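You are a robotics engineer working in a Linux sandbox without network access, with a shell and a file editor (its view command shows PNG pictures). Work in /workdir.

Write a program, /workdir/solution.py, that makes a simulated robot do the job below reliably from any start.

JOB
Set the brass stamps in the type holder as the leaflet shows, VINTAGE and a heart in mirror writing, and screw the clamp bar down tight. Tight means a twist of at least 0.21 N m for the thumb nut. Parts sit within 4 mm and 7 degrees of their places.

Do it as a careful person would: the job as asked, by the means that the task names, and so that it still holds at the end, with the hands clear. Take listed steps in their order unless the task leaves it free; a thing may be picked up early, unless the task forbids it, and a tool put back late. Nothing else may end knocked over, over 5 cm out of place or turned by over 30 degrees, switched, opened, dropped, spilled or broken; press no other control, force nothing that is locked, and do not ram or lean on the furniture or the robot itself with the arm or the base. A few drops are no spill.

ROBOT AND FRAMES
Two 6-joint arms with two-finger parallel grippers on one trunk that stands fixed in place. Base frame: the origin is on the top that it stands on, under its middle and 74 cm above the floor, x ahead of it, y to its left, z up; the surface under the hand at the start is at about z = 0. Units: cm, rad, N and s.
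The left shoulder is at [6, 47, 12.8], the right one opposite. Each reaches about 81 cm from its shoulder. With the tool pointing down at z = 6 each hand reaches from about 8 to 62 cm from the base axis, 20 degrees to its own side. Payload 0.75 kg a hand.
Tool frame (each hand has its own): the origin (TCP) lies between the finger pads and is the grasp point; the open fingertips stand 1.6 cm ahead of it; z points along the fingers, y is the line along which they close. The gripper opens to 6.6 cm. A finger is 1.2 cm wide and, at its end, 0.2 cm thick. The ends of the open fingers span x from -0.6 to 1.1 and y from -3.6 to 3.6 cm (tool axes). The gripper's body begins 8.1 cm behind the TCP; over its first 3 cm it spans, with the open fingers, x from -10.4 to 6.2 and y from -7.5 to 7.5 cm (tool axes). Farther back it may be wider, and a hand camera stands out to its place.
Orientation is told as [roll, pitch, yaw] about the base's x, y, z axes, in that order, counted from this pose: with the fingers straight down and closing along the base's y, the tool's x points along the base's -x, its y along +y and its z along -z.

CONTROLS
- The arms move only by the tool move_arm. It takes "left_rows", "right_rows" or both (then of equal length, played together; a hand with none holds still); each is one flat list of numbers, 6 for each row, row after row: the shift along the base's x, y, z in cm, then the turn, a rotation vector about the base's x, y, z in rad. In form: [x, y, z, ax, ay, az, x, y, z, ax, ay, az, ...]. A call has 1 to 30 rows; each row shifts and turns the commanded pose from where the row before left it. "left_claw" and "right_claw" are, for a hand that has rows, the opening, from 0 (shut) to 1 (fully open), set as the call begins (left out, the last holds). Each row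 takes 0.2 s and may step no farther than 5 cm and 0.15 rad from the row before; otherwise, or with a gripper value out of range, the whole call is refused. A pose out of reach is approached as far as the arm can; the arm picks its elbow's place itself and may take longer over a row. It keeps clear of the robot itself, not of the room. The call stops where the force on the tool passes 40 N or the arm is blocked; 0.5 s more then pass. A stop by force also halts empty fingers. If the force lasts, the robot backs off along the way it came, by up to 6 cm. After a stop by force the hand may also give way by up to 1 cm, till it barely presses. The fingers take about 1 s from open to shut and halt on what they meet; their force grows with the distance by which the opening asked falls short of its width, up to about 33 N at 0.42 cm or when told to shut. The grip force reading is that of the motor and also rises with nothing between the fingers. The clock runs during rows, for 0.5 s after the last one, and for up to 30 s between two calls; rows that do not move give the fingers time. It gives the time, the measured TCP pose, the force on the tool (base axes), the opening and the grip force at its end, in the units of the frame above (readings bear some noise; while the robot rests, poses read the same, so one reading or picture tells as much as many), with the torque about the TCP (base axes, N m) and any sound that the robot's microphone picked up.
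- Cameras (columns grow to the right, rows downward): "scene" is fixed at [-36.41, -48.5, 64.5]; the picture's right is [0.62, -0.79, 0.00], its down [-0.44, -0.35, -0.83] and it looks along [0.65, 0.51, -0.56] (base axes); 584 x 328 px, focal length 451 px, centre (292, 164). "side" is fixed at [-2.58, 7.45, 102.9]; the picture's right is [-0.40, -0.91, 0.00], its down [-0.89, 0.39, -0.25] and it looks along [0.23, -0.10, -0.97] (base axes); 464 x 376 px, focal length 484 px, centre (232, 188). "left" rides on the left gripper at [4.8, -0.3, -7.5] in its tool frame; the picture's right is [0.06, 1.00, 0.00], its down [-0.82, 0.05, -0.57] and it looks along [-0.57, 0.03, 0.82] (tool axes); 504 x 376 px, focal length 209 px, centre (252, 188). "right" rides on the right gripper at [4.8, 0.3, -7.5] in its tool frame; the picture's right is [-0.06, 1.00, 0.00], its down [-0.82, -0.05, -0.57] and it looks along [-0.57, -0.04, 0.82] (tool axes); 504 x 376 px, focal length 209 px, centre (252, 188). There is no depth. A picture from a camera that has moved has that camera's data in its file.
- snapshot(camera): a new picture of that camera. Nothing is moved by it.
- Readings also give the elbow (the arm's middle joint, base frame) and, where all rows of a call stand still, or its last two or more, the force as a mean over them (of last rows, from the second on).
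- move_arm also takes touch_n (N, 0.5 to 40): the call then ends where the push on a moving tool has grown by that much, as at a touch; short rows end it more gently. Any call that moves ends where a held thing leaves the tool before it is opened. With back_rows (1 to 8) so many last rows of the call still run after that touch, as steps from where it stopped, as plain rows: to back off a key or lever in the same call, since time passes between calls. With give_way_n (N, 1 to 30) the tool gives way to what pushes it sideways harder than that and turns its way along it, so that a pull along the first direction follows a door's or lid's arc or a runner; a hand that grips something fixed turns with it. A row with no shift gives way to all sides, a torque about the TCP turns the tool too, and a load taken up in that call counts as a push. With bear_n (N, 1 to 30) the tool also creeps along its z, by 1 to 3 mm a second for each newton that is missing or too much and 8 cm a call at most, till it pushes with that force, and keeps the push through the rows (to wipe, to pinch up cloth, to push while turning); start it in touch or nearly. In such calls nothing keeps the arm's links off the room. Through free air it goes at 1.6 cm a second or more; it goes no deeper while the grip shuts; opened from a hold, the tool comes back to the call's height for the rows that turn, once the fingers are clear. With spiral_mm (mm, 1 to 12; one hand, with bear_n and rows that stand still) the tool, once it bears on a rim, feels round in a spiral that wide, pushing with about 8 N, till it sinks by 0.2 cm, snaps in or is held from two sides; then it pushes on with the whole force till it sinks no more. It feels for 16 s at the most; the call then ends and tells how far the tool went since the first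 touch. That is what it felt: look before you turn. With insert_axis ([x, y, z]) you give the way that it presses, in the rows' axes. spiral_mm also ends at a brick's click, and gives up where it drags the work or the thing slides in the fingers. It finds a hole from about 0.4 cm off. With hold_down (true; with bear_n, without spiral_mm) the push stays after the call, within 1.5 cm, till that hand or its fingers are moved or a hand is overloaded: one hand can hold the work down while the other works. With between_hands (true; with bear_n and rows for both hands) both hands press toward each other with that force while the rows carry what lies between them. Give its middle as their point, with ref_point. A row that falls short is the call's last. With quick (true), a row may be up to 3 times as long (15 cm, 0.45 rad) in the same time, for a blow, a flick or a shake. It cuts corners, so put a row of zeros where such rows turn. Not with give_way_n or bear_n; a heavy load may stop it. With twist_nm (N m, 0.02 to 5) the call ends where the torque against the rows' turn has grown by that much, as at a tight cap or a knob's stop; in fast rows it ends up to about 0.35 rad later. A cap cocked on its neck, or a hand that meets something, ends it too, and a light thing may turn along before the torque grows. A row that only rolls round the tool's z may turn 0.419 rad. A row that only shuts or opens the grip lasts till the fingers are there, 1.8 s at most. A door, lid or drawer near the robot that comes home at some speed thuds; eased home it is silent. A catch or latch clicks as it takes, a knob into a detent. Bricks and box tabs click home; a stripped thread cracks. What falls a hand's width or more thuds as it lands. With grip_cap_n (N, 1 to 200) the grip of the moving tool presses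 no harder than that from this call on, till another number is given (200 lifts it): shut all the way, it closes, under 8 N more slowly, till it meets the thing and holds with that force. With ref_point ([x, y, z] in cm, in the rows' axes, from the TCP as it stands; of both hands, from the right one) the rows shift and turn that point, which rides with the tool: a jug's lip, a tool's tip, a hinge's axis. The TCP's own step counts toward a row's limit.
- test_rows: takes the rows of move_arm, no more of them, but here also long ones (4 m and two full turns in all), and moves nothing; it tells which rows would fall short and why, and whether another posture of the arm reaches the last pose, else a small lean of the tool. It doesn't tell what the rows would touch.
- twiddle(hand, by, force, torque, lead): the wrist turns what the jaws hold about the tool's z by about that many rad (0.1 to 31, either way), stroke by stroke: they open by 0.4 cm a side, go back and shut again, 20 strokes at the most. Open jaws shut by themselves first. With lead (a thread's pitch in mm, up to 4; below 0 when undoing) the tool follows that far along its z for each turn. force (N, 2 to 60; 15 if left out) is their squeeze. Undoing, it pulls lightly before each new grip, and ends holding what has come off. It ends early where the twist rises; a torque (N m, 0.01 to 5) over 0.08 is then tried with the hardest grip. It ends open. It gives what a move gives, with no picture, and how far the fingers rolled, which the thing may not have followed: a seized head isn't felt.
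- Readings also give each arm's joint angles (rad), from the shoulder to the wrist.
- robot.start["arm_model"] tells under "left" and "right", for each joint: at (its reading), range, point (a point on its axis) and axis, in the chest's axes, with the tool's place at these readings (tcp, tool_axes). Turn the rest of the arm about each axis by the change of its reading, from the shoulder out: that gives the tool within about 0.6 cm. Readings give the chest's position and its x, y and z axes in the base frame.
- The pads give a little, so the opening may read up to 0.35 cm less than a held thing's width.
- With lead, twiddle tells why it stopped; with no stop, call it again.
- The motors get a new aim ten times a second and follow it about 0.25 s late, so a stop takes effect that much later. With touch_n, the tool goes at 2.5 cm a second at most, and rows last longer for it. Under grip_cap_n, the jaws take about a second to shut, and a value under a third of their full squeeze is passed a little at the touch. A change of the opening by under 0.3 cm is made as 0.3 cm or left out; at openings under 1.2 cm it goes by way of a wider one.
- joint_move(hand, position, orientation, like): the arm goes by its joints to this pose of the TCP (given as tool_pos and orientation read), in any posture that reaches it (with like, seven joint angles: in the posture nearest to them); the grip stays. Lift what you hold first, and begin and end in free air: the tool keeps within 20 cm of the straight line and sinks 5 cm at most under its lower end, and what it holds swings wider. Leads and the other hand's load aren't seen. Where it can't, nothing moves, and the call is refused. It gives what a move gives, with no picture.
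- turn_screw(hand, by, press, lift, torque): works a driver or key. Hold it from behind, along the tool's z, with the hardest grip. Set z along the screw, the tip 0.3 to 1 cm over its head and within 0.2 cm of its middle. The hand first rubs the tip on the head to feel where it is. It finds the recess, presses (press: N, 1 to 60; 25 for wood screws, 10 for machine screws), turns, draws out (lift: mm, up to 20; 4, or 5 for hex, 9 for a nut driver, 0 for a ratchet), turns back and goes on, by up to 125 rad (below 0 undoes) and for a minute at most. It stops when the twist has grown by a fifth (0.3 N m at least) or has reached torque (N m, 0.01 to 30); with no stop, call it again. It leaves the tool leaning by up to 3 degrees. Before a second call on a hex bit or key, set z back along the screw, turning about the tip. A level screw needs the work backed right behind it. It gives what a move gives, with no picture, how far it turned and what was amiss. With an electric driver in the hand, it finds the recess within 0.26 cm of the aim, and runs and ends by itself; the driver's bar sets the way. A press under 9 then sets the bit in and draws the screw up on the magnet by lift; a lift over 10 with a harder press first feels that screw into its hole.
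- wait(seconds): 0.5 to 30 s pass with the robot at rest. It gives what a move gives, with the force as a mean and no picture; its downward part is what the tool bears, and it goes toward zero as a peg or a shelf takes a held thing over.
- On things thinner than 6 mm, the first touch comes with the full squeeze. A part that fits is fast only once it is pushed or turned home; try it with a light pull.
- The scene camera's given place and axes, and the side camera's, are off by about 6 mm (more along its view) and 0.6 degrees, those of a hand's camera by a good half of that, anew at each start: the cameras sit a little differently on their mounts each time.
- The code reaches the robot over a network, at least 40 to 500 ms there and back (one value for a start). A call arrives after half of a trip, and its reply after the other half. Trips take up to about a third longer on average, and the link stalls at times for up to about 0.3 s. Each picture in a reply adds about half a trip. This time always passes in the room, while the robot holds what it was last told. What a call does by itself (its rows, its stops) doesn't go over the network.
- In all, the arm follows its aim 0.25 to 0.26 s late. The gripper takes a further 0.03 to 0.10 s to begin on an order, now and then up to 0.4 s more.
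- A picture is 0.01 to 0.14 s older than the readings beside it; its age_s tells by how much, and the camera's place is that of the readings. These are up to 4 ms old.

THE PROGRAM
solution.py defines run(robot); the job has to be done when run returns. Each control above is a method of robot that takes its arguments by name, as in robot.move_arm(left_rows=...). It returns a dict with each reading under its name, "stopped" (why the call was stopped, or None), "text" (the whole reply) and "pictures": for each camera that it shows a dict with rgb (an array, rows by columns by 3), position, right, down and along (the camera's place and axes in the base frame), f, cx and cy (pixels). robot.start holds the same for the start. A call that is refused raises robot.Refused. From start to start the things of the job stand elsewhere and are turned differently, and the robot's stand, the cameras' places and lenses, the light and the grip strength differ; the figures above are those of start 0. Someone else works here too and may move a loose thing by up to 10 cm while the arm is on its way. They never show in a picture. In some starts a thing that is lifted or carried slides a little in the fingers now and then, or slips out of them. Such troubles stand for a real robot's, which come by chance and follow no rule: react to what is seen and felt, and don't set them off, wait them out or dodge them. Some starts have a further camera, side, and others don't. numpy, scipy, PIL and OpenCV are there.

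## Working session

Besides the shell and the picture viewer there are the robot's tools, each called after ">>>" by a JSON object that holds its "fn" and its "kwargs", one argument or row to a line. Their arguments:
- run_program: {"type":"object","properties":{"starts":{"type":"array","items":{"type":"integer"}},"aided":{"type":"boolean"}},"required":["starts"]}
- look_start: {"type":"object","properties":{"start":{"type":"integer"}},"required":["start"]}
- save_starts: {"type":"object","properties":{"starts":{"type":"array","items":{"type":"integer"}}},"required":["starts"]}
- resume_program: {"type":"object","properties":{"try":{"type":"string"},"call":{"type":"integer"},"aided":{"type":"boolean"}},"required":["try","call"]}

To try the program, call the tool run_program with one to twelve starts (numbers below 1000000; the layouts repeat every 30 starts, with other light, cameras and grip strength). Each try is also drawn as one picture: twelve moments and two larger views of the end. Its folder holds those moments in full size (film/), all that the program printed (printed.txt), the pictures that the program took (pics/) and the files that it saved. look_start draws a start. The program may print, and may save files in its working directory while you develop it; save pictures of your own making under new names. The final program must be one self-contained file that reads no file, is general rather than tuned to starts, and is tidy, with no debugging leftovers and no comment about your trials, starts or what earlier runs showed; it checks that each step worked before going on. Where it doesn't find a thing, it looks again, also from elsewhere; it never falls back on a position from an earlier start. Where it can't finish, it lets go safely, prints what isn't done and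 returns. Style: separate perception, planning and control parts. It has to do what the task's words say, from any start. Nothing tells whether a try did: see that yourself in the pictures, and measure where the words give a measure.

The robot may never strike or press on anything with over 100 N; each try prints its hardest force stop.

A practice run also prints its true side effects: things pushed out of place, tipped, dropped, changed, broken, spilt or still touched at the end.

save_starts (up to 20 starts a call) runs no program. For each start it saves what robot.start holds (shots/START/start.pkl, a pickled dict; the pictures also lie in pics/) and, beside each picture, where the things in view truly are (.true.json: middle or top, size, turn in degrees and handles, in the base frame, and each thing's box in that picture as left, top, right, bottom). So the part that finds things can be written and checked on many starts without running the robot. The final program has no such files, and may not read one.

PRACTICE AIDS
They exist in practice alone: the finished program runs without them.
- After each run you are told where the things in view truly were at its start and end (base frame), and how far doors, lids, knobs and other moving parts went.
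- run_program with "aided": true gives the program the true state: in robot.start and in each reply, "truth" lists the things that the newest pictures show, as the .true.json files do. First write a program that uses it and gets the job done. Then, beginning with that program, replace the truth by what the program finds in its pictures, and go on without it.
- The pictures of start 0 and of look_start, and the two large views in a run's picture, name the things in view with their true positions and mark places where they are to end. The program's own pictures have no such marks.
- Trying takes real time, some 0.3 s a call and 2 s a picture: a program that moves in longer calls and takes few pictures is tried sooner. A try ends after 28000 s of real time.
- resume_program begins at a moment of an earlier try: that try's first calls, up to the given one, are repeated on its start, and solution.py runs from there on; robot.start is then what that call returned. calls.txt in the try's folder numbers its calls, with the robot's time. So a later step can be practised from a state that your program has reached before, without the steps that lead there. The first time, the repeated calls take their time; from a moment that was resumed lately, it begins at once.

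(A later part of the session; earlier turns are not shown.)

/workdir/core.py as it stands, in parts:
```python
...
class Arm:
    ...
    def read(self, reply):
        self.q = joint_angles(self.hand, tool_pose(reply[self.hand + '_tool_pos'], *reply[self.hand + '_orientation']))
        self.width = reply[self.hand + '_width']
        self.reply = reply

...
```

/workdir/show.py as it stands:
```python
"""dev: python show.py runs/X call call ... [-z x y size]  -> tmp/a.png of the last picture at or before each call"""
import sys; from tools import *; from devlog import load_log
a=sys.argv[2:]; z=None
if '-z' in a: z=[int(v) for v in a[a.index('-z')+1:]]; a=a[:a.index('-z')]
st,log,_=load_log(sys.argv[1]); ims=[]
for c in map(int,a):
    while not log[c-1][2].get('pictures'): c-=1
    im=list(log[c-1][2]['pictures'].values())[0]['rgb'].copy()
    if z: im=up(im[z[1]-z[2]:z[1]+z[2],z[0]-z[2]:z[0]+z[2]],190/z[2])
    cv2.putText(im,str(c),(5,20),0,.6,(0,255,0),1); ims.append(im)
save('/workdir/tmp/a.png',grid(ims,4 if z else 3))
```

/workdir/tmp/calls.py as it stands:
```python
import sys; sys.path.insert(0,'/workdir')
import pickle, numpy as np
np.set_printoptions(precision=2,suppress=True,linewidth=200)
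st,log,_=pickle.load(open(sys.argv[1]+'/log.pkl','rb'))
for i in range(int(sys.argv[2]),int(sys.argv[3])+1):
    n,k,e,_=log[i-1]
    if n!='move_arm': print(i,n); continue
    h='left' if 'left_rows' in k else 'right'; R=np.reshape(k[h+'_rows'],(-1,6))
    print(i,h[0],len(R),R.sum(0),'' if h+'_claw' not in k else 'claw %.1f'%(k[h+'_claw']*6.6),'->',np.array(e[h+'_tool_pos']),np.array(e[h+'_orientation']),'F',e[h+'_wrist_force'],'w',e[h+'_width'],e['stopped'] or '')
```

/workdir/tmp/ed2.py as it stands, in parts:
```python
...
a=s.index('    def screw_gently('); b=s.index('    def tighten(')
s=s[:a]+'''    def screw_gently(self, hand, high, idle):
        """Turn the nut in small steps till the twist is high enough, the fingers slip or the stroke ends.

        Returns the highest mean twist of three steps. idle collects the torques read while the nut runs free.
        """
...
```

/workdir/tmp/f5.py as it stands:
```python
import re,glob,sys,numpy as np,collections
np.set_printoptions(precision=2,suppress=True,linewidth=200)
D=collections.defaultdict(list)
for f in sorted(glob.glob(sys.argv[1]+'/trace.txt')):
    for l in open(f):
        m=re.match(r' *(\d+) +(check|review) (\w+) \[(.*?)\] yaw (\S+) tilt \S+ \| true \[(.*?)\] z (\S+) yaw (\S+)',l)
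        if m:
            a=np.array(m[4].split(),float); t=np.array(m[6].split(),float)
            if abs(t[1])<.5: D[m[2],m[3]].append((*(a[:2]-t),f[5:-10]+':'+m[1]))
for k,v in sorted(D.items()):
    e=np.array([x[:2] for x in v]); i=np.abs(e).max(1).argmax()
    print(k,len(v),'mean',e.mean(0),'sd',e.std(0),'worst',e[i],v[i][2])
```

>>> {"fn": "run_program", "kwargs": {
  "starts": [117,136,142,144,145,146,148,151],
  "aided": true
}}

```text
start 117: the program ran to its end; ended at 1213 s after 619 calls; force stops 0; side effects: none; picture: runs/020_start117/film.png
truly, at the start (base frame, cm): type holder middle [17.0, -15.3, 2.6], turned 88.0 degrees; letter v stamp middle [36.3, 3.6, 2.3], turned -176.0 degrees; letter i stamp middle [28.3, -18.5, 2.3], turned -157.0 degrees; letter n stamp middle [38.0, -21.1, 2.3], turned -136.0 degrees; letter t stamp middle [40.6, -4.7, 2.3], turned 47.0 degrees; letter a stamp middle [16.6, 4.4, 2.3], turned 69.0 degrees; letter g stamp middle [33.1, -15.7, 2.3], turned -47.0 degrees; letter e stamp middle [26.9, -25.2, 2.3], turned -84.0 degrees; heart stamp middle [32.5, 22.8, 2.3], turned -64.0 degrees; blue clamp bar middle [34.5, 29.8, 1.6], turned -133.0 degrees; thumb nut middle [28.7, 8.0, 1.7], turned -147.0 degrees; letter h stamp middle [37.5, 14.0, 2.3], turned -90.0 degrees; type board middle [29.0, 2.0, 0.6], turned -90.0 degrees; leaflet middle [54.0, 0.5, 13.3], turned -89.0 degrees; letter l stamp middle [37.5, -9.5, 2.3], turned -94.0 degrees
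truly, at the end (base frame, cm): type holder middle [17.2, -15.3, 2.6], turned 88.0 degrees; letter v stamp middle [17.6, -1.3, 3.7], turned 88.0 degrees; letter i stamp middle [17.6, -2.9, 3.7], turned -92.0 degrees; letter n stamp middle [17.5, -4.4, 3.7], turned -92.0 degrees; letter t stamp middle [17.4, -6.2, 3.7], turned 88.0 degrees; letter a stamp middle [17.4, -8.1, 3.7], turned 88.0 degrees; letter g stamp middle [17.3, -10.4, 3.7], turned 88.0 degrees; letter e stamp middle [17.3, -12.3, 3.7], turned 88.0 degrees; heart stamp middle [17.2, -14.3, 3.7], turned 88.0 degrees; blue clamp bar middle [17.0, -19.3, 3.0], turned 88.0 degrees; thumb nut middle [17.0, -20.8, 4.1], turned 28.0 degrees; letter h stamp middle [37.5, 14.0, 2.3], turned -90.0 degrees; letter l stamp middle [37.5, -9.5, 2.3], turned -94.0 degrees
[337] Setback: bar was not gripped as planned
[442] Setback: the left arm was stopped: stopped in row 5 (left hand): the held thing left the tool; the commanded pose is now the measured one
[619] Done: the line is set and the clamp is tight.

start 136: the program ran to its end; ended at 781 s after 485 calls; force stops 0; side effects: none; picture: runs/020_start136/film.png
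truly, at the start (base frame, cm): type holder middle [31.0, 0.5, 2.6], turned -90.0 degrees; letter v stamp middle [46.1, -7.2, 2.3], turned -107.0 degrees; letter i stamp middle [22.4, -25.2, 2.3], turned -139.0 degrees; letter n stamp middle [29.7, -19.0, 2.3], turned 70.0 degrees; letter t stamp middle [41.9, -0.5, 2.3], turned -13.0 degrees; letter a stamp middle [44.4, -30.3, 2.3], turned 31.0 degrees; letter g stamp middle [38.2, -18.5, 2.3], turned -62.0 degrees; letter e stamp middle [24.8, -4.3, 2.3], turned 26.0 degrees; heart stamp middle [41.4, 18.9, 2.3], turned 148.0 degrees; blue clamp bar middle [23.1, 9.4, 1.6], turned -123.0 degrees; thumb nut middle [31.9, 21.3, 1.7], turned 51.0 degrees; letter l stamp middle [42.5, -14.5, 2.3], turned -94.0 degrees; letter h stamp middle [42.5, 9.0, 2.3], turned -90.0 degrees; type board middle [34.0, -3.0, 0.6], turned -90.0 degrees; leaflet middle [59.0, -1.1, 13.3], turned -91.0 degrees
truly, at the end (base frame, cm): type holder middle [31.0, 0.5, 2.6], turned -90.0 degrees; letter v stamp middle [31.0, -13.5, 3.7], turned -90.0 degrees; letter i stamp middle [31.0, -11.9, 3.7], turned 90.0 degrees; letter n stamp middle [31.0, -10.4, 3.7], turned -90.0 degrees; letter t stamp middle [31.0, -8.6, 3.7], turned -90.0 degrees; letter a stamp middle [31.0, -6.7, 3.7], turned -90.0 degrees; letter g stamp middle [31.0, -4.5, 3.7], turned -90.0 degrees; letter e stamp middle [31.0, -2.5, 3.7], turned -90.0 degrees; heart stamp middle [31.0, -0.5, 3.7], turned -90.0 degrees; blue clamp bar middle [31.0, 4.4, 3.0], turned -90.0 degrees; thumb nut middle [31.0, 6.0, 4.1], turned -60.0 degrees; letter l stamp middle [42.5, -14.5, 2.3], turned -94.0 degrees; leaflet middle [44.9, 84.0, 13.3], turned -90.0 degrees; letter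 h stamp middle [42.5, 9.0, 2.3], turned -90.0 degrees
[485] Done: the line is set and the clamp is tight.

start 142: the program ran to its end; ended at 903 s after 550 calls; force stops 0; side effects: none; picture: runs/020_start142/film.png
truly, at the start (base frame, cm): type holder middle [24.3, 1.8, 2.6], turned -90.0 degrees; letter v stamp middle [33.2, 4.4, 2.3], turned -126.0 degrees; letter i stamp middle [17.2, -3.9, 2.3], turned -79.0 degrees; letter n stamp middle [30.9, -24.9, 2.3], turned -107.0 degrees; letter t stamp middle [38.0, 0.8, 2.3], turned 141.0 degrees; letter a stamp middle [17.7, 5.3, 2.3], turned -81.0 degrees; letter g stamp middle [36.0, -23.4, 2.3], turned -117.0 degrees; letter e stamp middle [18.6, -20.2, 2.3], turned 69.0 degrees; heart stamp middle [32.6, -1.2, 2.3], turned -62.0 degrees; blue clamp bar middle [35.4, 20.8, 1.6], turned -86.0 degrees; thumb nut middle [40.1, 24.9, 1.7], turned -81.0 degrees; letter h stamp middle [35.8, 10.3, 2.3], turned -90.0 degrees; letter l stamp middle [35.7, -13.2, 2.3], turned -95.0 degrees; leaflet middle [53.1, -6.1, 13.3], turned -89.0 degrees; type board middle [27.2, -1.7, 0.6], turned -90.0 degrees
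truly, at the end (base frame, cm): type holder middle [24.2, 1.9, 2.6], turned -90.0 degrees; letter v stamp middle [24.1, -12.1, 3.7], turned -90.0 degrees; letter i stamp middle [24.2, -10.5, 3.7], turned 90.0 degrees; letter n stamp middle [24.2, -9.0, 3.7], turned 90.0 degrees; letter t stamp middle [24.2, -7.2, 3.7], turned -90.0 degrees; letter a stamp middle [24.2, -5.3, 3.7], turned -90.0 degrees; letter g stamp middle [24.1, -3.1, 3.7], turned -90.0 degrees; letter e stamp middle [24.2, -1.1, 3.7], turned -90.0 degrees; heart stamp middle [24.2, 0.9, 3.7], turned -90.0 degrees; blue clamp bar middle [24.2, 5.9, 3.0], turned -90.0 degrees; thumb nut middle [24.2, 7.4, 4.1], turned 154.0 degrees; letter l stamp middle [35.7, -13.3, 2.3], turned -95.0 degrees; letter h stamp middle [35.9, 10.2, 2.3], turned -90.0 degrees; leaflet middle [39.9, 84.0, 13.3], turned -90.0 degrees
[157] Setback: N is not where it was
[550] Done: the line is set and the clamp is tight.

start 144: the program ran to its end; ended at 922 s after 496 calls; force stops 0; side effects: none; picture: runs/020_start144/film.png
truly, at the start (base frame, cm): type holder middle [26.0, 5.5, 2.6], turned -90.0 degrees; letter v stamp middle [33.0, -4.0, 2.3], turned -29.0 degrees; letter i stamp middle [18.8, -24.0, 2.3], turned 21.0 degrees; letter n stamp middle [19.5, -14.3, 2.3], turned 151.0 degrees; letter t stamp middle [40.1, -16.8, 2.3], turned 130.0 degrees; letter a stamp middle [26.3, -27.8, 2.3], turned -154.0 degrees; letter g stamp middle [33.8, -11.9, 2.3], turned 84.0 degrees; letter e stamp middle [23.8, -22.4, 2.3], turned 76.0 degrees; heart stamp middle [39.5, 3.8, 2.3], turned 3.0 degrees; blue clamp bar middle [26.6, 32.6, 1.6], turned 9.0 degrees; thumb nut middle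 [26.4, 27.6, 1.7], turned -5.0 degrees; letter h stamp middle [37.5, 14.0, 2.3], turned -90.0 degrees; letter l stamp middle [37.5, -9.5, 2.3], turned -94.0 degrees; type board middle [29.0, 2.0, 0.6], turned -90.0 degrees; leaflet middle [54.1, 3.7, 13.3], turned -91.0 degrees
truly, at the end (base frame, cm): type holder middle [26.0, 5.4, 2.6], turned -90.0 degrees; letter v stamp middle [25.9, -8.6, 3.7], turned -90.0 degrees; letter i stamp middle [25.9, -7.0, 3.7], turned -90.0 degrees; letter n stamp middle [25.9, -5.5, 3.7], turned -90.0 degrees; letter t stamp middle [26.0, -3.7, 3.7], turned -90.0 degrees; letter a stamp middle [25.9, -1.8, 3.7], turned -90.0 degrees; letter g stamp middle [25.9, 0.5, 3.7], turned -90.0 degrees; letter e stamp middle [26.0, 2.4, 3.7], turned -90.0 degrees; heart stamp middle [26.0, 4.4, 3.7], turned -90.0 degrees; blue clamp bar middle [26.0, 9.5, 3.0], turned -90.0 degrees; thumb nut middle [26.0, 10.9, 4.1], turned -123.0 degrees; letter h stamp middle [37.5, 14.0, 2.3], turned -90.0 degrees; letter l stamp middle [37.5, -9.5, 2.3], turned -94.0 degrees
[496] Done: the line is set and the clamp is tight.

start 145: the program ran to its end; ended at 1149 s after 647 calls; force stops 0; side effects: none; picture: runs/020_start145/film.png
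truly, at the start (base frame, cm): type holder middle [31.0, 10.5, 2.6], turned -90.0 degrees; letter v stamp middle [45.2, 12.7, 2.3], turned -10.0 degrees; letter i stamp middle [23.9, -6.9, 2.3], turned -61.0 degrees; letter n stamp middle [25.9, -23.2, 2.3], turned 165.0 degrees; letter t stamp middle [46.2, 23.4, 2.3], turned 94.0 degrees; letter a stamp middle [20.8, -0.5, 2.3], turned 45.0 degrees; letter g stamp middle [38.4, 13.3, 2.3], turned 46.0 degrees; letter e stamp middle [22.9, 8.0, 2.3], turned 77.0 degrees; heart stamp middle [38.1, -4.5, 2.3], turned 28.0 degrees; blue clamp bar middle [44.8, 37.1, 1.6], turned 82.0 degrees; thumb nut middle [42.2, 30.0, 1.7], turned -80.0 degrees; letter l stamp middle [42.5, -4.5, 2.3], turned -94.0 degrees; type board middle [34.0, 7.0, 0.6], turned -90.0 degrees; leaflet middle [59.0, 6.8, 13.3], turned -91.0 degrees; letter h stamp middle [42.5, 19.0, 2.3], turned -90.0 degrees
truly, at the end (base frame, cm): type holder middle [31.0, 10.5, 2.6], turned -90.0 degrees; letter v stamp middle [31.1, -3.5, 3.7], turned -90.0 degrees; letter i stamp middle [31.0, -1.9, 3.7], turned 90.0 degrees; letter n stamp middle [31.0, -0.4, 3.7], turned 90.0 degrees; letter t stamp middle [31.1, 1.4, 3.7], turned -90.0 degrees; letter a stamp middle [31.1, 3.3, 3.7], turned -90.0 degrees; letter g stamp middle [31.1, 5.5, 3.7], turned -90.0 degrees; letter e stamp middle [31.1, 7.4, 3.7], turned -90.0 degrees; heart stamp middle [31.0, 9.5, 3.7], turned -90.0 degrees; blue clamp bar middle [31.1, 14.5, 3.0], turned -90.0 degrees; thumb nut middle [31.0, 15.9, 4.1], turned -155.0 degrees; letter h stamp middle [42.5, 19.0, 2.3], turned -90.0 degrees; type board middle [34.0, 7.0, 0.6], turned -90.0 degrees
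[196] Setback: the left arm was stopped: stopped in row 5 (left hand): the held thing left the tool; the commanded pose is now the measured one
[319] Setback: the right arm was stopped: stopped in row 10 (right hand): the held thing left the tool; the commanded pose is now the measured one
[501] Setback: the left arm was stopped: stopped in row 12 (left hand): the held thing left the tool; the commanded pose is now the measured one
[647] Done: the line is set and the clamp is tight.

start 146: the program ran to its end; ended at 834 s after 461 calls; force stops 0; side effects: none; picture: runs/020_start146/film.png
truly, at the start (base frame, cm): type holder middle [21.0, 0.5, 2.6], turned -90.0 degrees; letter v stamp middle [28.4, -14.8, 2.3], turned 53.0 degrees; letter i stamp middle [14.7, -11.8, 2.3], turned 15.0 degrees; letter n stamp middle [27.5, -10.2, 2.3], turned -114.0 degrees; letter t stamp middle [33.6, 3.1, 2.3], turned -93.0 degrees; letter a stamp middle [14.2, -31.6, 2.3], turned -23.0 degrees; letter g stamp middle [33.5, -21.8, 2.3], turned 60.0 degrees; letter e stamp middle [38.9, -31.2, 1.2], turned -176.0 degrees; heart stamp middle [28.7, -21.9, 2.3], turned 17.0 degrees; blue clamp bar middle [31.2, 22.5, 1.6], turned -105.0 degrees; thumb nut middle [24.9, 25.9, 1.7], turned -102.0 degrees; letter h stamp middle [32.5, 9.0, 2.3], turned -90.0 degrees; leaflet middle [49.0, -1.6, 13.3], turned -91.0 degrees; type board middle [24.0, -3.0, 0.6], turned -90.0 degrees; letter l stamp middle [32.5, -14.5, 2.3], turned -94.0 degrees
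truly, at the end (base frame, cm): type holder middle [21.0, 0.5, 2.6], turned -90.0 degrees; letter v stamp middle [21.0, -13.5, 3.7], turned -90.0 degrees; letter i stamp middle [21.0, -11.9, 3.7], turned -90.0 degrees; letter n stamp middle [21.0, -10.4, 3.7], turned 90.0 degrees; letter t stamp middle [21.0, -8.6, 3.7], turned -90.0 degrees; letter a stamp middle [21.0, -6.7, 3.7], turned -90.0 degrees; letter g stamp middle [21.0, -4.4, 3.7], turned -90.0 degrees; letter e stamp middle [21.0, -2.5, 3.7], turned -90.0 degrees; heart stamp middle [21.0, -0.5, 3.7], turned -90.0 degrees; blue clamp bar middle [21.0, 4.6, 3.0], turned -90.0 degrees; thumb nut middle [21.0, 6.0, 4.1], turned 139.0 degrees; letter l stamp middle [32.5, -14.5, 2.3], turned -94.0 degrees; leaflet middle [34.9, 84.0, 13.3], turned -90.0 degrees; letter h stamp middle [32.5, 9.0, 2.3], turned -90.0 degrees
[461] Done: the line is set and the clamp is tight.

start 148: the program ran to its end; ended at 1071 s after 523 calls; force stops 0; side effects: none; picture: runs/020_start148/film.png
truly, at the start (base frame, cm): type holder middle [21.0, 0.5, 2.6], turned -90.0 degrees; letter v stamp middle [36.1, 1.2, 2.3], turned 115.0 degrees; letter i stamp middle [12.0, -25.4, 2.3], turned -127.0 degrees; letter n stamp middle [11.9, -8.2, 2.3], turned -156.0 degrees; letter t stamp middle [36.3, -12.8, 2.3], turned -176.0 degrees; letter a stamp middle [23.5, -19.6, 2.3], turned 82.0 degrees; letter g stamp middle [28.1, -10.8, 2.3], turned -105.0 degrees; letter e stamp middle [34.4, -33.0, 2.3], turned 85.0 degrees; heart stamp middle [33.1, -20.9, 2.3], turned -15.0 degrees; blue clamp bar middle [33.8, 25.4, 1.6], turned 100.0 degrees; thumb nut middle [14.8, 8.7, 1.7], turned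 -6.0 degrees; letter h stamp middle [32.5, 9.0, 2.3], turned -90.0 degrees; type board middle [24.0, -3.0, 0.6], turned -90.0 degrees; leaflet middle [49.3, -4.4, 13.3], turned -88.0 degrees; letter l stamp middle [32.5, -14.5, 2.3], turned -94.0 degrees
truly, at the end (base frame, cm): type holder middle [20.9, 0.5, 2.6], turned -90.0 degrees; letter v stamp middle [21.0, -13.5, 3.7], turned -90.0 degrees; letter i stamp middle [20.9, -11.9, 3.7], turned 90.0 degrees; letter n stamp middle [20.9, -10.4, 3.7], turned -90.0 degrees; letter t stamp middle [20.9, -8.6, 3.7], turned -90.0 degrees; letter a stamp middle [21.0, -6.7, 3.7], turned -90.0 degrees; letter g stamp middle [20.9, -4.4, 3.7], turned -90.0 degrees; letter e stamp middle [20.9, -2.5, 3.7], turned -90.0 degrees; heart stamp middle [20.9, -0.5, 3.7], turned -90.0 degrees; blue clamp bar middle [20.9, 4.5, 3.0], turned -90.0 degrees; thumb nut middle [20.9, 6.0, 4.1], turned -118.0 degrees; letter l stamp middle [32.5, -14.5, 2.3], turned -94.0 degrees; leaflet middle [34.9, 84.0, 13.3], turned -90.0 degrees; letter h stamp middle [32.5, 9.0, 2.3], turned -90.0 degrees
[117] Setback: not found: V
[523] Done: the line is set and the clamp is tight.

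start 151: the program ran to its end; ended at 886 s after 483 calls; force stops 0; side effects: none; picture: runs/020_start151/film.png
truly, at the start (base frame, cm): type holder middle [20.1, 0.5, 2.6], turned -89.0 degrees; letter v stamp middle [33.2, 4.6, 2.3], turned 176.0 degrees; letter i stamp middle [17.6, -26.1, 2.3], turned 155.0 degrees; letter n stamp middle [11.3, -12.9, 2.3], turned -68.0 degrees; letter t stamp middle [36.1, -24.5, 2.3], turned 1.0 degrees; letter a stamp middle [16.0, -32.7, 2.3], turned -62.0 degrees; letter g stamp middle [31.7, -24.8, 2.3], turned -72.0 degrees; letter e stamp middle [13.4, -18.7, 2.3], turned 152.0 degrees; heart stamp middle [33.7, -10.8, 2.3], turned -89.0 degrees; blue clamp bar middle [37.3, 24.6, 1.4], turned 68.0 degrees; thumb nut middle [29.4, 29.0, 1.3], turned -40.0 degrees; leaflet middle [48.5, -3.0, 13.3], turned -90.0 degrees; letter h stamp middle [31.4, 9.2, 2.3], turned -89.0 degrees; type board middle [23.1, -3.0, 0.6], turned -89.0 degrees; letter l stamp middle [31.8, -14.3, 2.3], turned -93.0 degrees
truly, at the end (base frame, cm): type holder middle [20.0, 0.5, 2.6], turned -89.0 degrees; letter v stamp middle [20.3, -13.5, 3.7], turned -89.0 degrees; letter i stamp middle [20.3, -11.9, 3.7], turned 91.0 degrees; letter n stamp middle [20.2, -10.4, 3.7], turned 91.0 degrees; letter t stamp middle [20.2, -8.6, 3.7], turned -89.0 degrees; letter a stamp middle [20.2, -6.7, 3.7], turned -89.0 degrees; letter g stamp middle [20.1, -4.5, 3.7], turned -89.0 degrees; letter e stamp middle [20.0, -2.5, 3.7], turned -89.0 degrees; heart stamp middle [20.0, -0.5, 3.7], turned -89.0 degrees; blue clamp bar middle [19.9, 4.5, 3.0], turned -89.0 degrees; thumb nut middle [19.9, 5.9, 4.1], turned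 78.0 degrees; letter l stamp middle [31.9, -14.3, 2.3], turned -93.0 degrees; leaflet middle [34.9, 84.0, 13.3], turned -90.0 degrees; letter h stamp middle [31.5, 9.2, 2.3], turned -89.0 degrees
[483] Done: the line is set and the clamp is tight.
```

```bash
cd /workdir; ./py tmp/f5.py 'runs/020*' | head -6; grep -h gently runs/020*/trace.txt | awk '$4>0.08' | sed -E 's/\[.{60,}(.{62})\] \[/[..\1] [/' | cut -c1-200; grep -B12 -A14 'not gripped' runs/020_start117/trace.txt | grep -v review | cut -c1-200; head -24 runs/020_start148/trace.txt | cut -c1-200
```

```text
('check', 'A') 8 mean [0.01 0.04] sd [0.04 0.05] worst [0.08 0.13] 020_start142:304
('check', 'E') 8 mean [0.05 0.02] sd [0.03 0.04] worst [0.08 0.02] 020_start144:277
('check', 'G') 8 mean [-0.05  0.01] sd [0.04 0.03] worst [-0.09  0.01] 020_start151:254
('check', 'I') 8 mean [0.07 0.01] sd [0.04 0.05] worst [0.17 0.11] 020_start142:155
('check', 'N') 8 mean [0.02 0.01] sd [0.05 0.05] worst [0.11 0.11] 020_start142:246
('check', 'T') 8 mean [0.04 0.04] sd [0.03 0.03] worst [0.03 0.1 ] 020_start142:285
 599    gently 31.7 0.293 idle 0.09 [..08 0.09 0.13 0.14 0.08 0.12 0.09 0.27 0.26 0.33 0.39 0.36 0.4 ] [-5.41  0.12  4.15]
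 463    gently 30.1 0.277 idle 0.07 [..06 0.06 0.09 0.15 0.26 0.26 0.28 0.35 0.34 0.35 0.31 0.26 0.31] [-5.69  0.    4.18]
 528    gently 30.4 0.290 idle 0.08 [..11  0.13 -0.01  0.15  0.31  0.28  0.35  0.34  0.4   0.35  0.36] [-5.67 -0.11  4.18]
 467    gently 29.8 0.153 idle 0.08 [..07 0.05 0.09 0.13 0.08 0.06 0.11 0.23 0.26 0.21 0.15 0.05 0.15] [-5.33 -0.02  4.21]
 477    gently 30.1 0.277 idle 0.08 [0.37 0.39 0.31 0.29 0.25 0.22] [-5.54 -0.01  4.16]
 620    gently 30.0 0.117 idle 0.08 [..06 0.05 0.09 0.06 0.09 0.09 0.1  0.12 0.25 0.22 0.03 0.2  0.24] [-5.39 -0.02  4.12]
 626    gently 30.2 0.367 idle 0.08 [0.39 0.43 0.52] [-5.48 -0.03  4.11]
 440    gently 30.2 0.277 idle 0.07 [..31  0.27  0.35  0.35  0.25  0.36  0.36  0.32  0.34  0.29  0.18] [-5.79  0.08  4.02]
 491    gently 30.1 0.233 idle 0.07 [..06 0.05 0.04 0.07 0.06 0.15 0.24 0.31 0.29 0.31 0.27 0.13 0.12] [-5.65 -0.11  4.24]
 501    gently 30.4 0.303 idle 0.07 [0.29 0.35 0.33 0.37 0.36 0.39] [-5.24 -0.21  4.27]
 460    gently 30.0 0.300 idle 0.08 [..09 0.03 0.08 0.1  0.11 0.11 0.03 0.12 0.18 0.31 0.37 0.34 0.43] [-5.56 -0.15  4.18]
 312    check heart [ 1.14 -0.06  2.53] yaw -0 tilt 0 | true [ 1.   -0.07] z 2.58 yaw -0 tilt 0
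 328 PICK bar left [34.65 29.62  1.79] yaw -134 tilt 9 lean 9 open 4.0 cost 1.4 -> [30.   -3.    1.62] yaw 136 tilt 0
 330       confirm bar True [-0.12 -0.04 -0.  ] 0.72
 332       confirm bar True [ 0.    0.01 -0.  ] 0.68
 337 !!!! Setback: bar was not gripped as planned
 349 inspected [34.65 29.62  1.79] sought [] unknown []
 349       [35.48 28.97  1.65] yaw -133 tilt 0 | bar [ 45.28 -16.41   0.53] yaw 140 tilt 0 | true [ 45.11 -16.64] z 0.48 yaw 139 tilt 0
 368 PICK bar left [35.48 28.97  1.65] yaw -133 tilt 0 lean 0 open 4.0 cost 1.2 -> [30.   -3.    1.62] yaw 137 tilt 0
 370       confirm bar True [-0.02 -0.04 -0.  ] 0.73
 372       confirm bar True [-0. -0. -0.] 0.71
 381    held [0.26 0.   1.63] want [0.27 0.   1.6 ] w 2.14 f 24.8
  18 survey
  67 survey done: holder [20.53  0.17  1.12] yaw -90 tilt 0 sought ['V', 'I', 'T', 'E', 'bar'] unknown [[34.0, 25.0], [36.0, 1.0], [36.0, -13.0], [34.0, -33.0], [12.0, -25.0]]
  76       track True {'board': (46, 50), 'holder': (134, 151)} [-0.04 -0.13  0.  ]
  77 inspected [33.64 25.26  1.63] sought ['V', 'I', 'T', 'E'] unknown [[36.0, 1.0], [36.0, -13.0], [34.0, -33.0], [12.0, -25.0]]
  77       [33.3  25.14  1.65] yaw 101 tilt 0 | bar [-25.04  12.94   0.53] yaw -170 tilt 0 | true [-24.9  12.8] z 0.48 yaw -170 tilt 0
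  87 inspected [35.97  1.16  1.82] sought ['V', 'I', 'T', 'E'] unknown [[36.0, -13.0], [34.0, -33.0], [12.0, -25.0]]
  97 inspected [ 36.46 -12.96   1.69] sought ['V', 'I', 'E'] unknown [[34.0, -33.0], [12.0, -25.0]]
  97       [ 35.86 -13.15   2.31] yaw -176 tilt 0 | T [13.32 15.28  1.19] yaw -86 tilt 0 | true [13.3 15.3] z 1.18 yaw -86 tilt 0
 107 inspected [ 34.35 -33.25   1.82] sought ['V', 'I'] unknown [[12.0, -25.0]]
 107       [ 33.99 -33.32   2.35] yaw 86 tilt 0 | E [33.55 13.47  1.23] yaw 176 tilt 0 | true [33.5 13.4] z 1.18 yaw 175 tilt 0
 117 inspected [ 11.7  -25.4    1.82] sought ['V'] unknown []
 117       [ 11.58 -25.74   2.33] yaw -126 tilt 0 | I [25.92 -9.09  1.21] yaw -37 tilt 0 | true [25.9 -9. ] z 1.18 yaw -37 tilt 0
 117 !!!! Setback: not found: V
 117 survey
 167       confirm nut True [-0.01 -0.02 -0.03] 0.90
 167       confirm bar True [-0.02 -0.02 -0.  ] 0.79
 167       confirm E False [0. 0. 0.] 0.80
 167 survey done: holder [20.52  0.16  1.12] yaw -90 tilt 0 sought ['E'] unknown [[34.0, -33.0]]
 177 inspected [ 34.44 -33.2    1.82] sought [] unknown []
 177       [ 34.   -33.31   2.32] yaw 85 tilt 0 | E [33.52 13.48  1.2 ] yaw 175 tilt 0 | true [33.5 13.4] z 1.18 yaw 175 tilt 0
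 177 PICK V right [28.88  4.37  2.34] yaw 112 tilt 0 lean 0 open 4.0 cost 0.8 -> seat
 188    held [0.43 0.   1.17] want [0.27 0.   1.6 ] w 2.11 f 29.3
 190       in hand True fit [-0.13  0.05 -0.66] sup 0.97  
 193       in hand True fit [-0.03 -0.02  0.22] sup 0.85  
```

```bash
cd /workdir && cat src/x_nut.py; ./py tmp/calls.py runs/020_start136 460 466 | cut -c1-130;  ./py tmp/calls.py runs/020_start117 328 340 | cut -c1-130; python show.py runs/020_start117 330 332 341; sed -n 1,12p runs/020_start117/trace.txt | cut -c1-200
```

```text
np.set_printoptions(precision=2,suppress=True,linewidth=200)
def run(robot):
    h='left'; a=Arm(robot,h); a.command=CMD; home=forward(h,a.q)
    def say(tag,r=None):
        t={t['name']:t for t in robot.snapshot(camera=h)['truth']}; e=a.reply
        cq=joint_angles(h,a.command)
        print(tag,r or '','q6 %.3f lag %.3f'%(a.q[5],cq[5]-a.q[5]),(forward(h,a.q)[:3,3]-home[:3,3])*10,'F',e[h+'_wrist_force'],'Tz',e[h+'_torque'][2],'w',a.width,'nut',t['thumb nut']['centre'],t['thumb nut']['yaw'],'holder',t['type holder']['centre'][:2],t['type holder']['yaw'],[l for l in e['text'].split(chr(10)) if 'sound' in l or 'hear' in l])
    def roll(q6,drop,step,**kw):
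        q=joint_angles(h,shifted(home,-drop*Z)); q[5]=q6; n=math.ceil(abs(q6-a.q[5])/step); q0=a.q.copy()
        return a.follow([q0+(q-q0)*k/n for k in range(1,n+1)],free=False,**kw)
    drop=0; tight=False
    for k in range(9):
        d=(2.6-a.q[5])/6.28*.125; drop=min(drop+d,.55)
        if k<4: roll(2.6,drop+.05,.13)
        else:
            while a.q[5]<2.6 and not tight:
                a.send([np.r_[0,0,-.003,a.command[:3,2]*.14]]+[np.zeros(6)]); tight=a.reply[h+'_torque'][2]>.18
        say('stroke')
        if tight: break
        a.grip(3.9); roll(-2.8,drop,.13); a.grip(0)
    if a.q[5]>2: a.grip(3.9); roll(-1,drop,.13); a.grip(0); say('regrip')
    for k in range(12):
        r=a.send([np.r_[0,0,0,a.command[:3,2]*.05]]+[np.zeros(6)]*3); say('step',r)
460 l 3 [ 0.    0.    0.    0.   -0.   -0.03]  -> [30.75  5.81  5.34] [-0.02 -0.04 -1.43] F [-1.0, 0.0, 0.5] w 2.88 
461 l 3 [ 0.    0.    0.    0.   -0.   -0.03]  -> [30.76  5.85  5.31] [-0.02 -0.04 -1.46] F [1.8, -1.3, 2.6] w 2.88 
462 l 3 [ 0.    0.    0.    0.   -0.   -0.03]  -> [30.76  5.9   5.31] [-0.02 -0.04 -1.5 ] F [0.2, 0.8, 1.1] w 2.88 
463 l 3 [ 0.    0.    0.    0.   -0.   -0.03]  -> [30.76  5.96  5.34] [-0.01 -0.04 -1.53] F [0.6, 0.6, 1.2] w 2.9 
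464 l 2 [0. 0. 0. 0. 0. 0.] claw 4.0 -> [30.84  5.85  5.3 ] [-0.01 -0.04 -1.54] F [0.6, -0.8, -0.3] w 4.01 
465 l 4 [ 0.06  0.17  5.61 -0.02 -0.01  0.  ]  -> [30.73  5.96 10.11] [-0.01 -0.05 -1.55] F [1.5, -0.9, -0.6] w 4.01 
466 l 19 [-4.38 40.17  8.14  0.03  0.05  1.55]  -> [26.37 45.57 19.7 ] [-0.03 -0.02 -0.01] F [0.4, -0.2, -1.6] w 4.01 
328 r 16 [ 12.44 -32.04   8.67  -0.21   0.03   1.04]  -> [ 27.2  -46.61  20.17] [-0.07 -0.04 -0.  ] F [-2.6, 0.0, -0.6] w 6.6 
329 l 24 [  8.19 -16.81 -10.55   0.04  -0.21  -2.35] claw 4.0 -> [33.92 30.4   9.64] [ 0.16  0.03 -2.39] F [-3.0, 3.0, -1.1] w 4.0
330 snapshot
331 l 4 [-0.68  0.14 -4.33  0.01  0.03 -0.01]  -> [33.76 30.16  5.89] [ 0.15  0.03 -2.4 ] F [1.0, -0.4, 1.6] w 4.03 
332 snapshot
333 l 3 [ 0.81 -0.03  0.6  -0.01 -0.01  0.02]  -> [33.83 30.09  5.89] [ 0.15  0.03 -2.4 ] F [-3.6, 1.9, 0.4] w 4.03 
334 l 4 [-0.37 -0.35 -3.04  0.01  0.01 -0.02]  -> [34.29 29.74  3.4 ] [ 0.15  0.02 -2.4 ] F [1.2, -0.2, 1.5] w 4.03 
335 l 3 [ 0.18 -0.05  0.66 -0.01 -0.02  0.  ]  -> [34.32 29.72  3.4 ] [ 0.15  0.03 -2.41] F [3.1, -0.7, -0.3] w 4.03 
336 l 3 [ 0.06  0.36  0.01 -0.    0.01  0.02]  -> [34.19 29.8   3.5 ] [ 0.15  0.02 -2.4 ] F [1.8, -2.6, -1.6] w 4.03 
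337 l 2 [0. 0. 0. 0. 0. 0.] claw 0.0 -> [34.13 29.88  3.64] [ 0.16  0.03 -2.4 ] F [1.2, -1.1, 1.9] w 0.0 
338 l 2 [0. 0. 0. 0. 0. 0.] claw 1.2 -> [34.16 29.81  3.68] [ 0.16  0.03 -2.4 ] F [1.0, -1.1, 0.5] w 1.21 
339 l 5 [-0.05  0.33  6.7  -0.01 -0.02  0.01]  -> [33.8  30.35  9.74] [ 0.16  0.03 -2.4 ] F [-0.9, 0.5, -2.3] w 1.21 
340 l 30 [ 1.8  -1.66 -1.76 -0.62  0.47  3.44] claw 6.6 -> [35.76 28.68  8.49] [-0.21  0.07  1.12] F [-1.2, 1.5, 0.3] w 6.6 
  18 survey
  67 survey done: holder [ 16.79 -15.27   1.12] yaw 87 tilt 0 sought ['T', 'bar', 'nut'] unknown [[35.0, 30.0], [29.0, 8.0], [41.0, -5.0]]
  77 inspected [35.03 29.87  1.81] sought ['T', 'nut'] unknown [[29.0, 8.0], [41.0, -5.0]]
  77       [34.65 29.62  1.79] yaw -134 tilt 9 | bar [ 45.75 -15.75   0.67] yaw 139 tilt 9 | true [ 45.68 -15.92] z 0.48 yaw 139 tilt 0
  87 inspected [28.99  8.21  1.82] sought ['T'] unknown [[41.0, -5.0]]
  87       [28.71  7.73  1.72] yaw 10 tilt 0 | nut [ 23.75 -10.76   0.6 ] yaw -78 tilt 0 | true [ 23.69 -10.88] z 0.58 yaw 125 tilt 0
  97 inspected [40.93 -4.68  1.82] sought [] unknown []
  97       [40.51 -4.97  2.29] yaw 46 tilt 0 | T [ 11.64 -23.17   1.17] yaw -41 tilt 0 | true [ 11.42 -23.22] z 1.18 yaw -41 tilt 0
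  98 PICK V left [36.39  3.39  2.28] yaw -178 tilt 0 lean 0 open 4.0 cost 0.1 -> seat
 106    held [0.41 0.   1.6 ] want [0.27 0.   1.6 ] w 2.11 f 25.3
 108       in hand True fit [ 0.02  0.08 -0.4 ] sup 0.93  
 111       in hand True fit [ 0.05 -0.05  0.2 ] sup 0.92  
```

View /workdir/tmp/a.png

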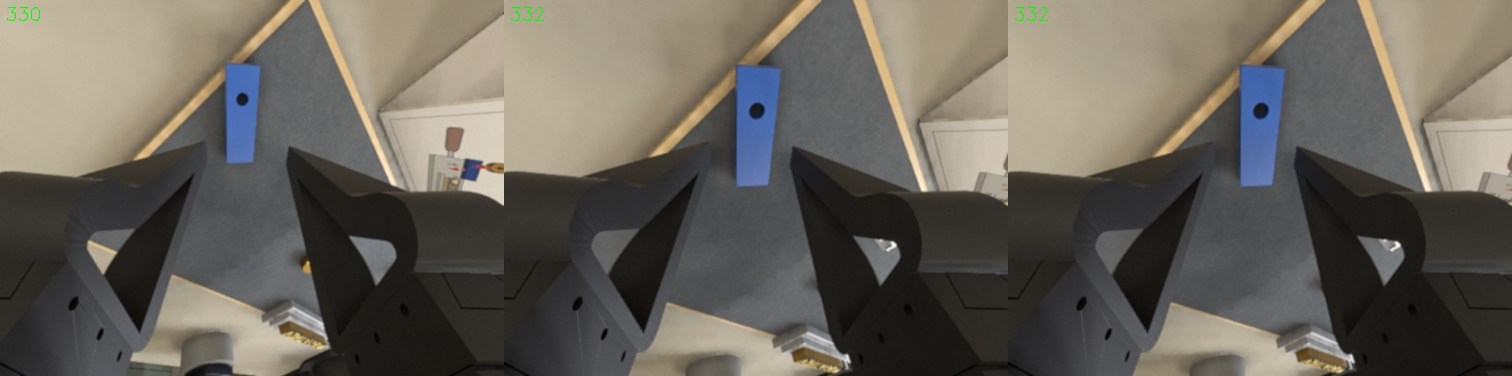

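```bash
cd /workdir && (python -m pyflakes core.py; python -m pycodestyle --version) 2>&1 | head -5; for f in src/[a-g]_*.py; do awk -v f=$f 'length>120{print f":"NR": "length}' $f; done | wc -l; ./py - <<'E'
import ast,re
s=open('core.py').read(); t=ast.parse(s)
names=set()
for n in ast.walk(t):
    if isinstance(n,(ast.FunctionDef,ast.ClassDef)): names.add(n.name)
    elif isinstance(n,ast.Name) and isinstance(n.ctx,ast.Store): names.add(n.id)
    elif isinstance(n,ast.Attribute) and isinstance(n.ctx,ast.Store): names.add(n.attr)
    elif isinstance(n,ast.arg): names.add(n.arg)
print([n for n in names if len(re.findall(r'\b'+n+r'\b',s))<2])
for f in ast.walk(t):
    if isinstance(f,ast.FunctionDef):
        st={n.id for n in ast.walk(f) if isinstance(n,ast.Name) and isinstance(n.ctx,ast.Store)}|{a.arg for a in f.args.args}
        ld={n.id for n in ast.walk(f) if isinstance(n,ast.Name) and isinstance(n.ctx,ast.Load)}
        u=st-ld-{'_'}
        if u: print(f.name,u)
E
```

```text
python3.13: No module named pyflakes
python3.13: No module named pycodestyle
40
['run', 'on_level']
targets {'number'}
```

```bash
cd /workdir && for f in src/[a-g]_*.py; do awk -v f=${f#src/} 'length>120{print substr(f,1,1)":"NR":"$0}' $f; done
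```

```text
c:79:        self.points, self.along, self.high, self.channel, self.facing, self.hidden = np.split(np.vstack(lines), 6, axis=1)
c:199:            lines += [((RAIL_START, s * RAIL_INNER, RAIL_TOP), (STOP_FACE, s * RAIL_INNER, RAIL_TOP), s * Y, LIGHT, 0.7),
c:200:                      ((RAIL_START, s * RAIL_OUTER, RAIL_TOP), (STOP_END, s * RAIL_OUTER, RAIL_TOP), -s * Y, LIGHT, 0.7),
c:240:        score = sum(cv2.filter2D(feature, -1, higher / higher.sum() - lower / lower.sum(), borderType=cv2.BORDER_CONSTANT)
c:263:    return best_placement(places, [logs[..., channel], logs[..., 0] - logs[..., 1]], regions, np.radians(np.arange(0, 360, 3)))
c:296:        """A new estimate from pictures of the whole table, beginning with a rough x, y and yaw of the board and the holder."""
d:68:            for start, end, one, other in zip(*[array.reshape(-1, 3) for array in arrays]) for order in ((one, other), (other, one))]
d:78:    return [line(centre + start, centre + end, start + end, channel, 1) for start, end in zip(rim, np.roll(rim, 1, axis=0))]
d:114:                                                  for start, end, side in zip(corners, np.roll(corners, -1, axis=0), sides)]
d:125:               and view.at(view.project(point + [[[0.6, 0, 0], [-0.6, 0, 0], [0, 0.6, 0], [0, -0.6, 0]]]))[1].sum() >= 3]
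d:164:    return np.corrcoef(colours[free] @ PALE, template[free])[0, 1], max(light - dark, 0) / (light + dark + 1), free.mean()
d:174:    matches = np.array([(*letter_match(name, frame, view), np.linalg.norm(view.camera[:3, 3] - frame[:3, 3])) for view in views[:4]])
d:248:                      for part in (piece, piece + 1) for z in (-MAT_LEVEL, 0.1)]) for k in range(4) for piece in range(10)]
d:261:    view.rgb = np.clip(np.dstack([np.maximum(brass, 0.3 * view.glare), (blueness - 1.2) / 0.2]), 0, 1).astype(np.float32)
d:273:    facing = sorted((view for view in views if sight_of(view, frame)[2] > 0.22), key=lambda view: -sight_of(view, frame)[2])
d:282:    flat, level = tilt_of(box @ pose(rotation=rot(righting(upper_axis(box))).T)) < 0.02, box[2, 3] - height_of(name, box)
d:311:LEAFLET_EDGES = Edges([line((0, y, 1), (0, y, LEAFLET_HEIGHT), Y, 0 * X, 1, -X) for y in (-LEAFLET_HALF_WIDTH, LEAFLET_HALF_WIDTH)]
d:312:                      + [line((0, -LEAFLET_HALF_WIDTH, LEAFLET_HEIGHT), (0, LEAFLET_HALF_WIDTH, LEAFLET_HEIGHT), Z, 0 * X, 1, -X)])
d:318:    starts = [board @ flat_pose(along, BOARD_HALF[1] + back, -MAT_LEVEL, math.pi / 2) @ pose(rotation=rot(LEAFLET_LEAN * Y))
d:393:        return np.where(self.on_holder(points), MAT_LEVEL + FLOOR, MAT_LEVEL * inside(self.board, points, -BOARD_HALF, BOARD_HALF))
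d:473:                frame, score = max([(frame, score)] + [fit for fit in fits if fit[1] > score + 0.05], key=lambda fit: fit[1])
d:508:            nearest = min([np.linalg.norm((frame - other)[:2, 3]) - HALF[known].min() for known, other in self.parts.items()] + [9])
d:509:            if score > (0.95 if name in self.parts else least) and self.bears(name, frame) and nearest > 0.7 * HALF[name].min():
d:523:            turns = [np.eye(3)] + [rot(yaw * Z) @ rot(tilt * X) for tilt in (0.5, 1.5) for yaw in np.arange(6) * math.pi / 3]
d:525:            turns = [rot(yaw * Z) @ rot(axis * math.pi / 2) for axis in (0 * X, X, Y, 2 * X) for yaw in np.arange(6) * math.pi / 6]
e:92:             box(scene.leaflet, (-0.9, -LEAFLET_HALF_WIDTH - 0.6, -9), (14, LEAFLET_HALF_WIDTH + 0.6, LEAFLET_HEIGHT + 1))]
e:118:        options.append((len(poses) + 0.5 * (side == hand), side, sorted(chosen, key=lambda tool: joint_angles(side, tool)[5])))
e:156:    tips = [(x, 0, z) for x in (-0.5, -2.0, 0.6) for z in (-0.28, -0.1)] if name == 'bar' else [(min(0, HALF[name][0] - 0.95), 0, 0.1)]
e:169:            grasps += [grasp_of(name, depth * approach, closing, approach) for approach in approaches for depth in (0.3, -0.1)]
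e:204:    for free, rolls in itertools.groupby(np.linspace(-2.75, 2.75, 23), lambda roll: reachable(hand, forward(hand, [*q[:5], roll]))
e:205:                                         and clearance(backed_off(forward(hand, [*q[:5], roll]), 0.6), 4.0, boxes) > 0.3):
e:225:        costs = np.where(room > 1.5, 0.5 * np.maximum(5 - room, 0) + 0.3 * (places[:, 2] == 0) + 0.02 * np.abs(places[:, 0] - 25), np.inf)
e:240:                for at, opening in ((tool, gap), (tool, 0), (backed_off(tool, 1.3), gap), (backed_off(tool, 3), gap), (hovering(tool), gap)):
e:253:        free = reachable(hand, tool) and reachable(hand, hovering(tool)) and clearance(backed_off(tool, 1.2), 3.4, self.boxes) > 0.2
e:290:        return [Move(cost + shallow, hand, frame, grasp, opening, None) for cost, opening, hand, grasp, shallow in found if cost < np.inf]
e:293:        """The best of the picks with a target from which one move fewer leads to the seat (none needs to, if moves is 1)."""
e:294:        targets = [target for stood_up in ((True,) if moves == 2 else (True, False)) for target in self.targets(frame, stood_up)]
e:296:                   for pick in picks for cost, released, settled in targets if released[2, :3] @ pick.grasp.tool[:3, 2] < -0.55]
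f:62:                    + joint_path(self.side, joint_angles(self.side, backed_off(tool, 2.5)), joint_angles(self.side, hovering(tool))))
g:371:            for step in (hand.withdraw, lambda: hand.load and self.put_aside(self.use(hand.side)), lambda: hand.travel(hand.home)):
```

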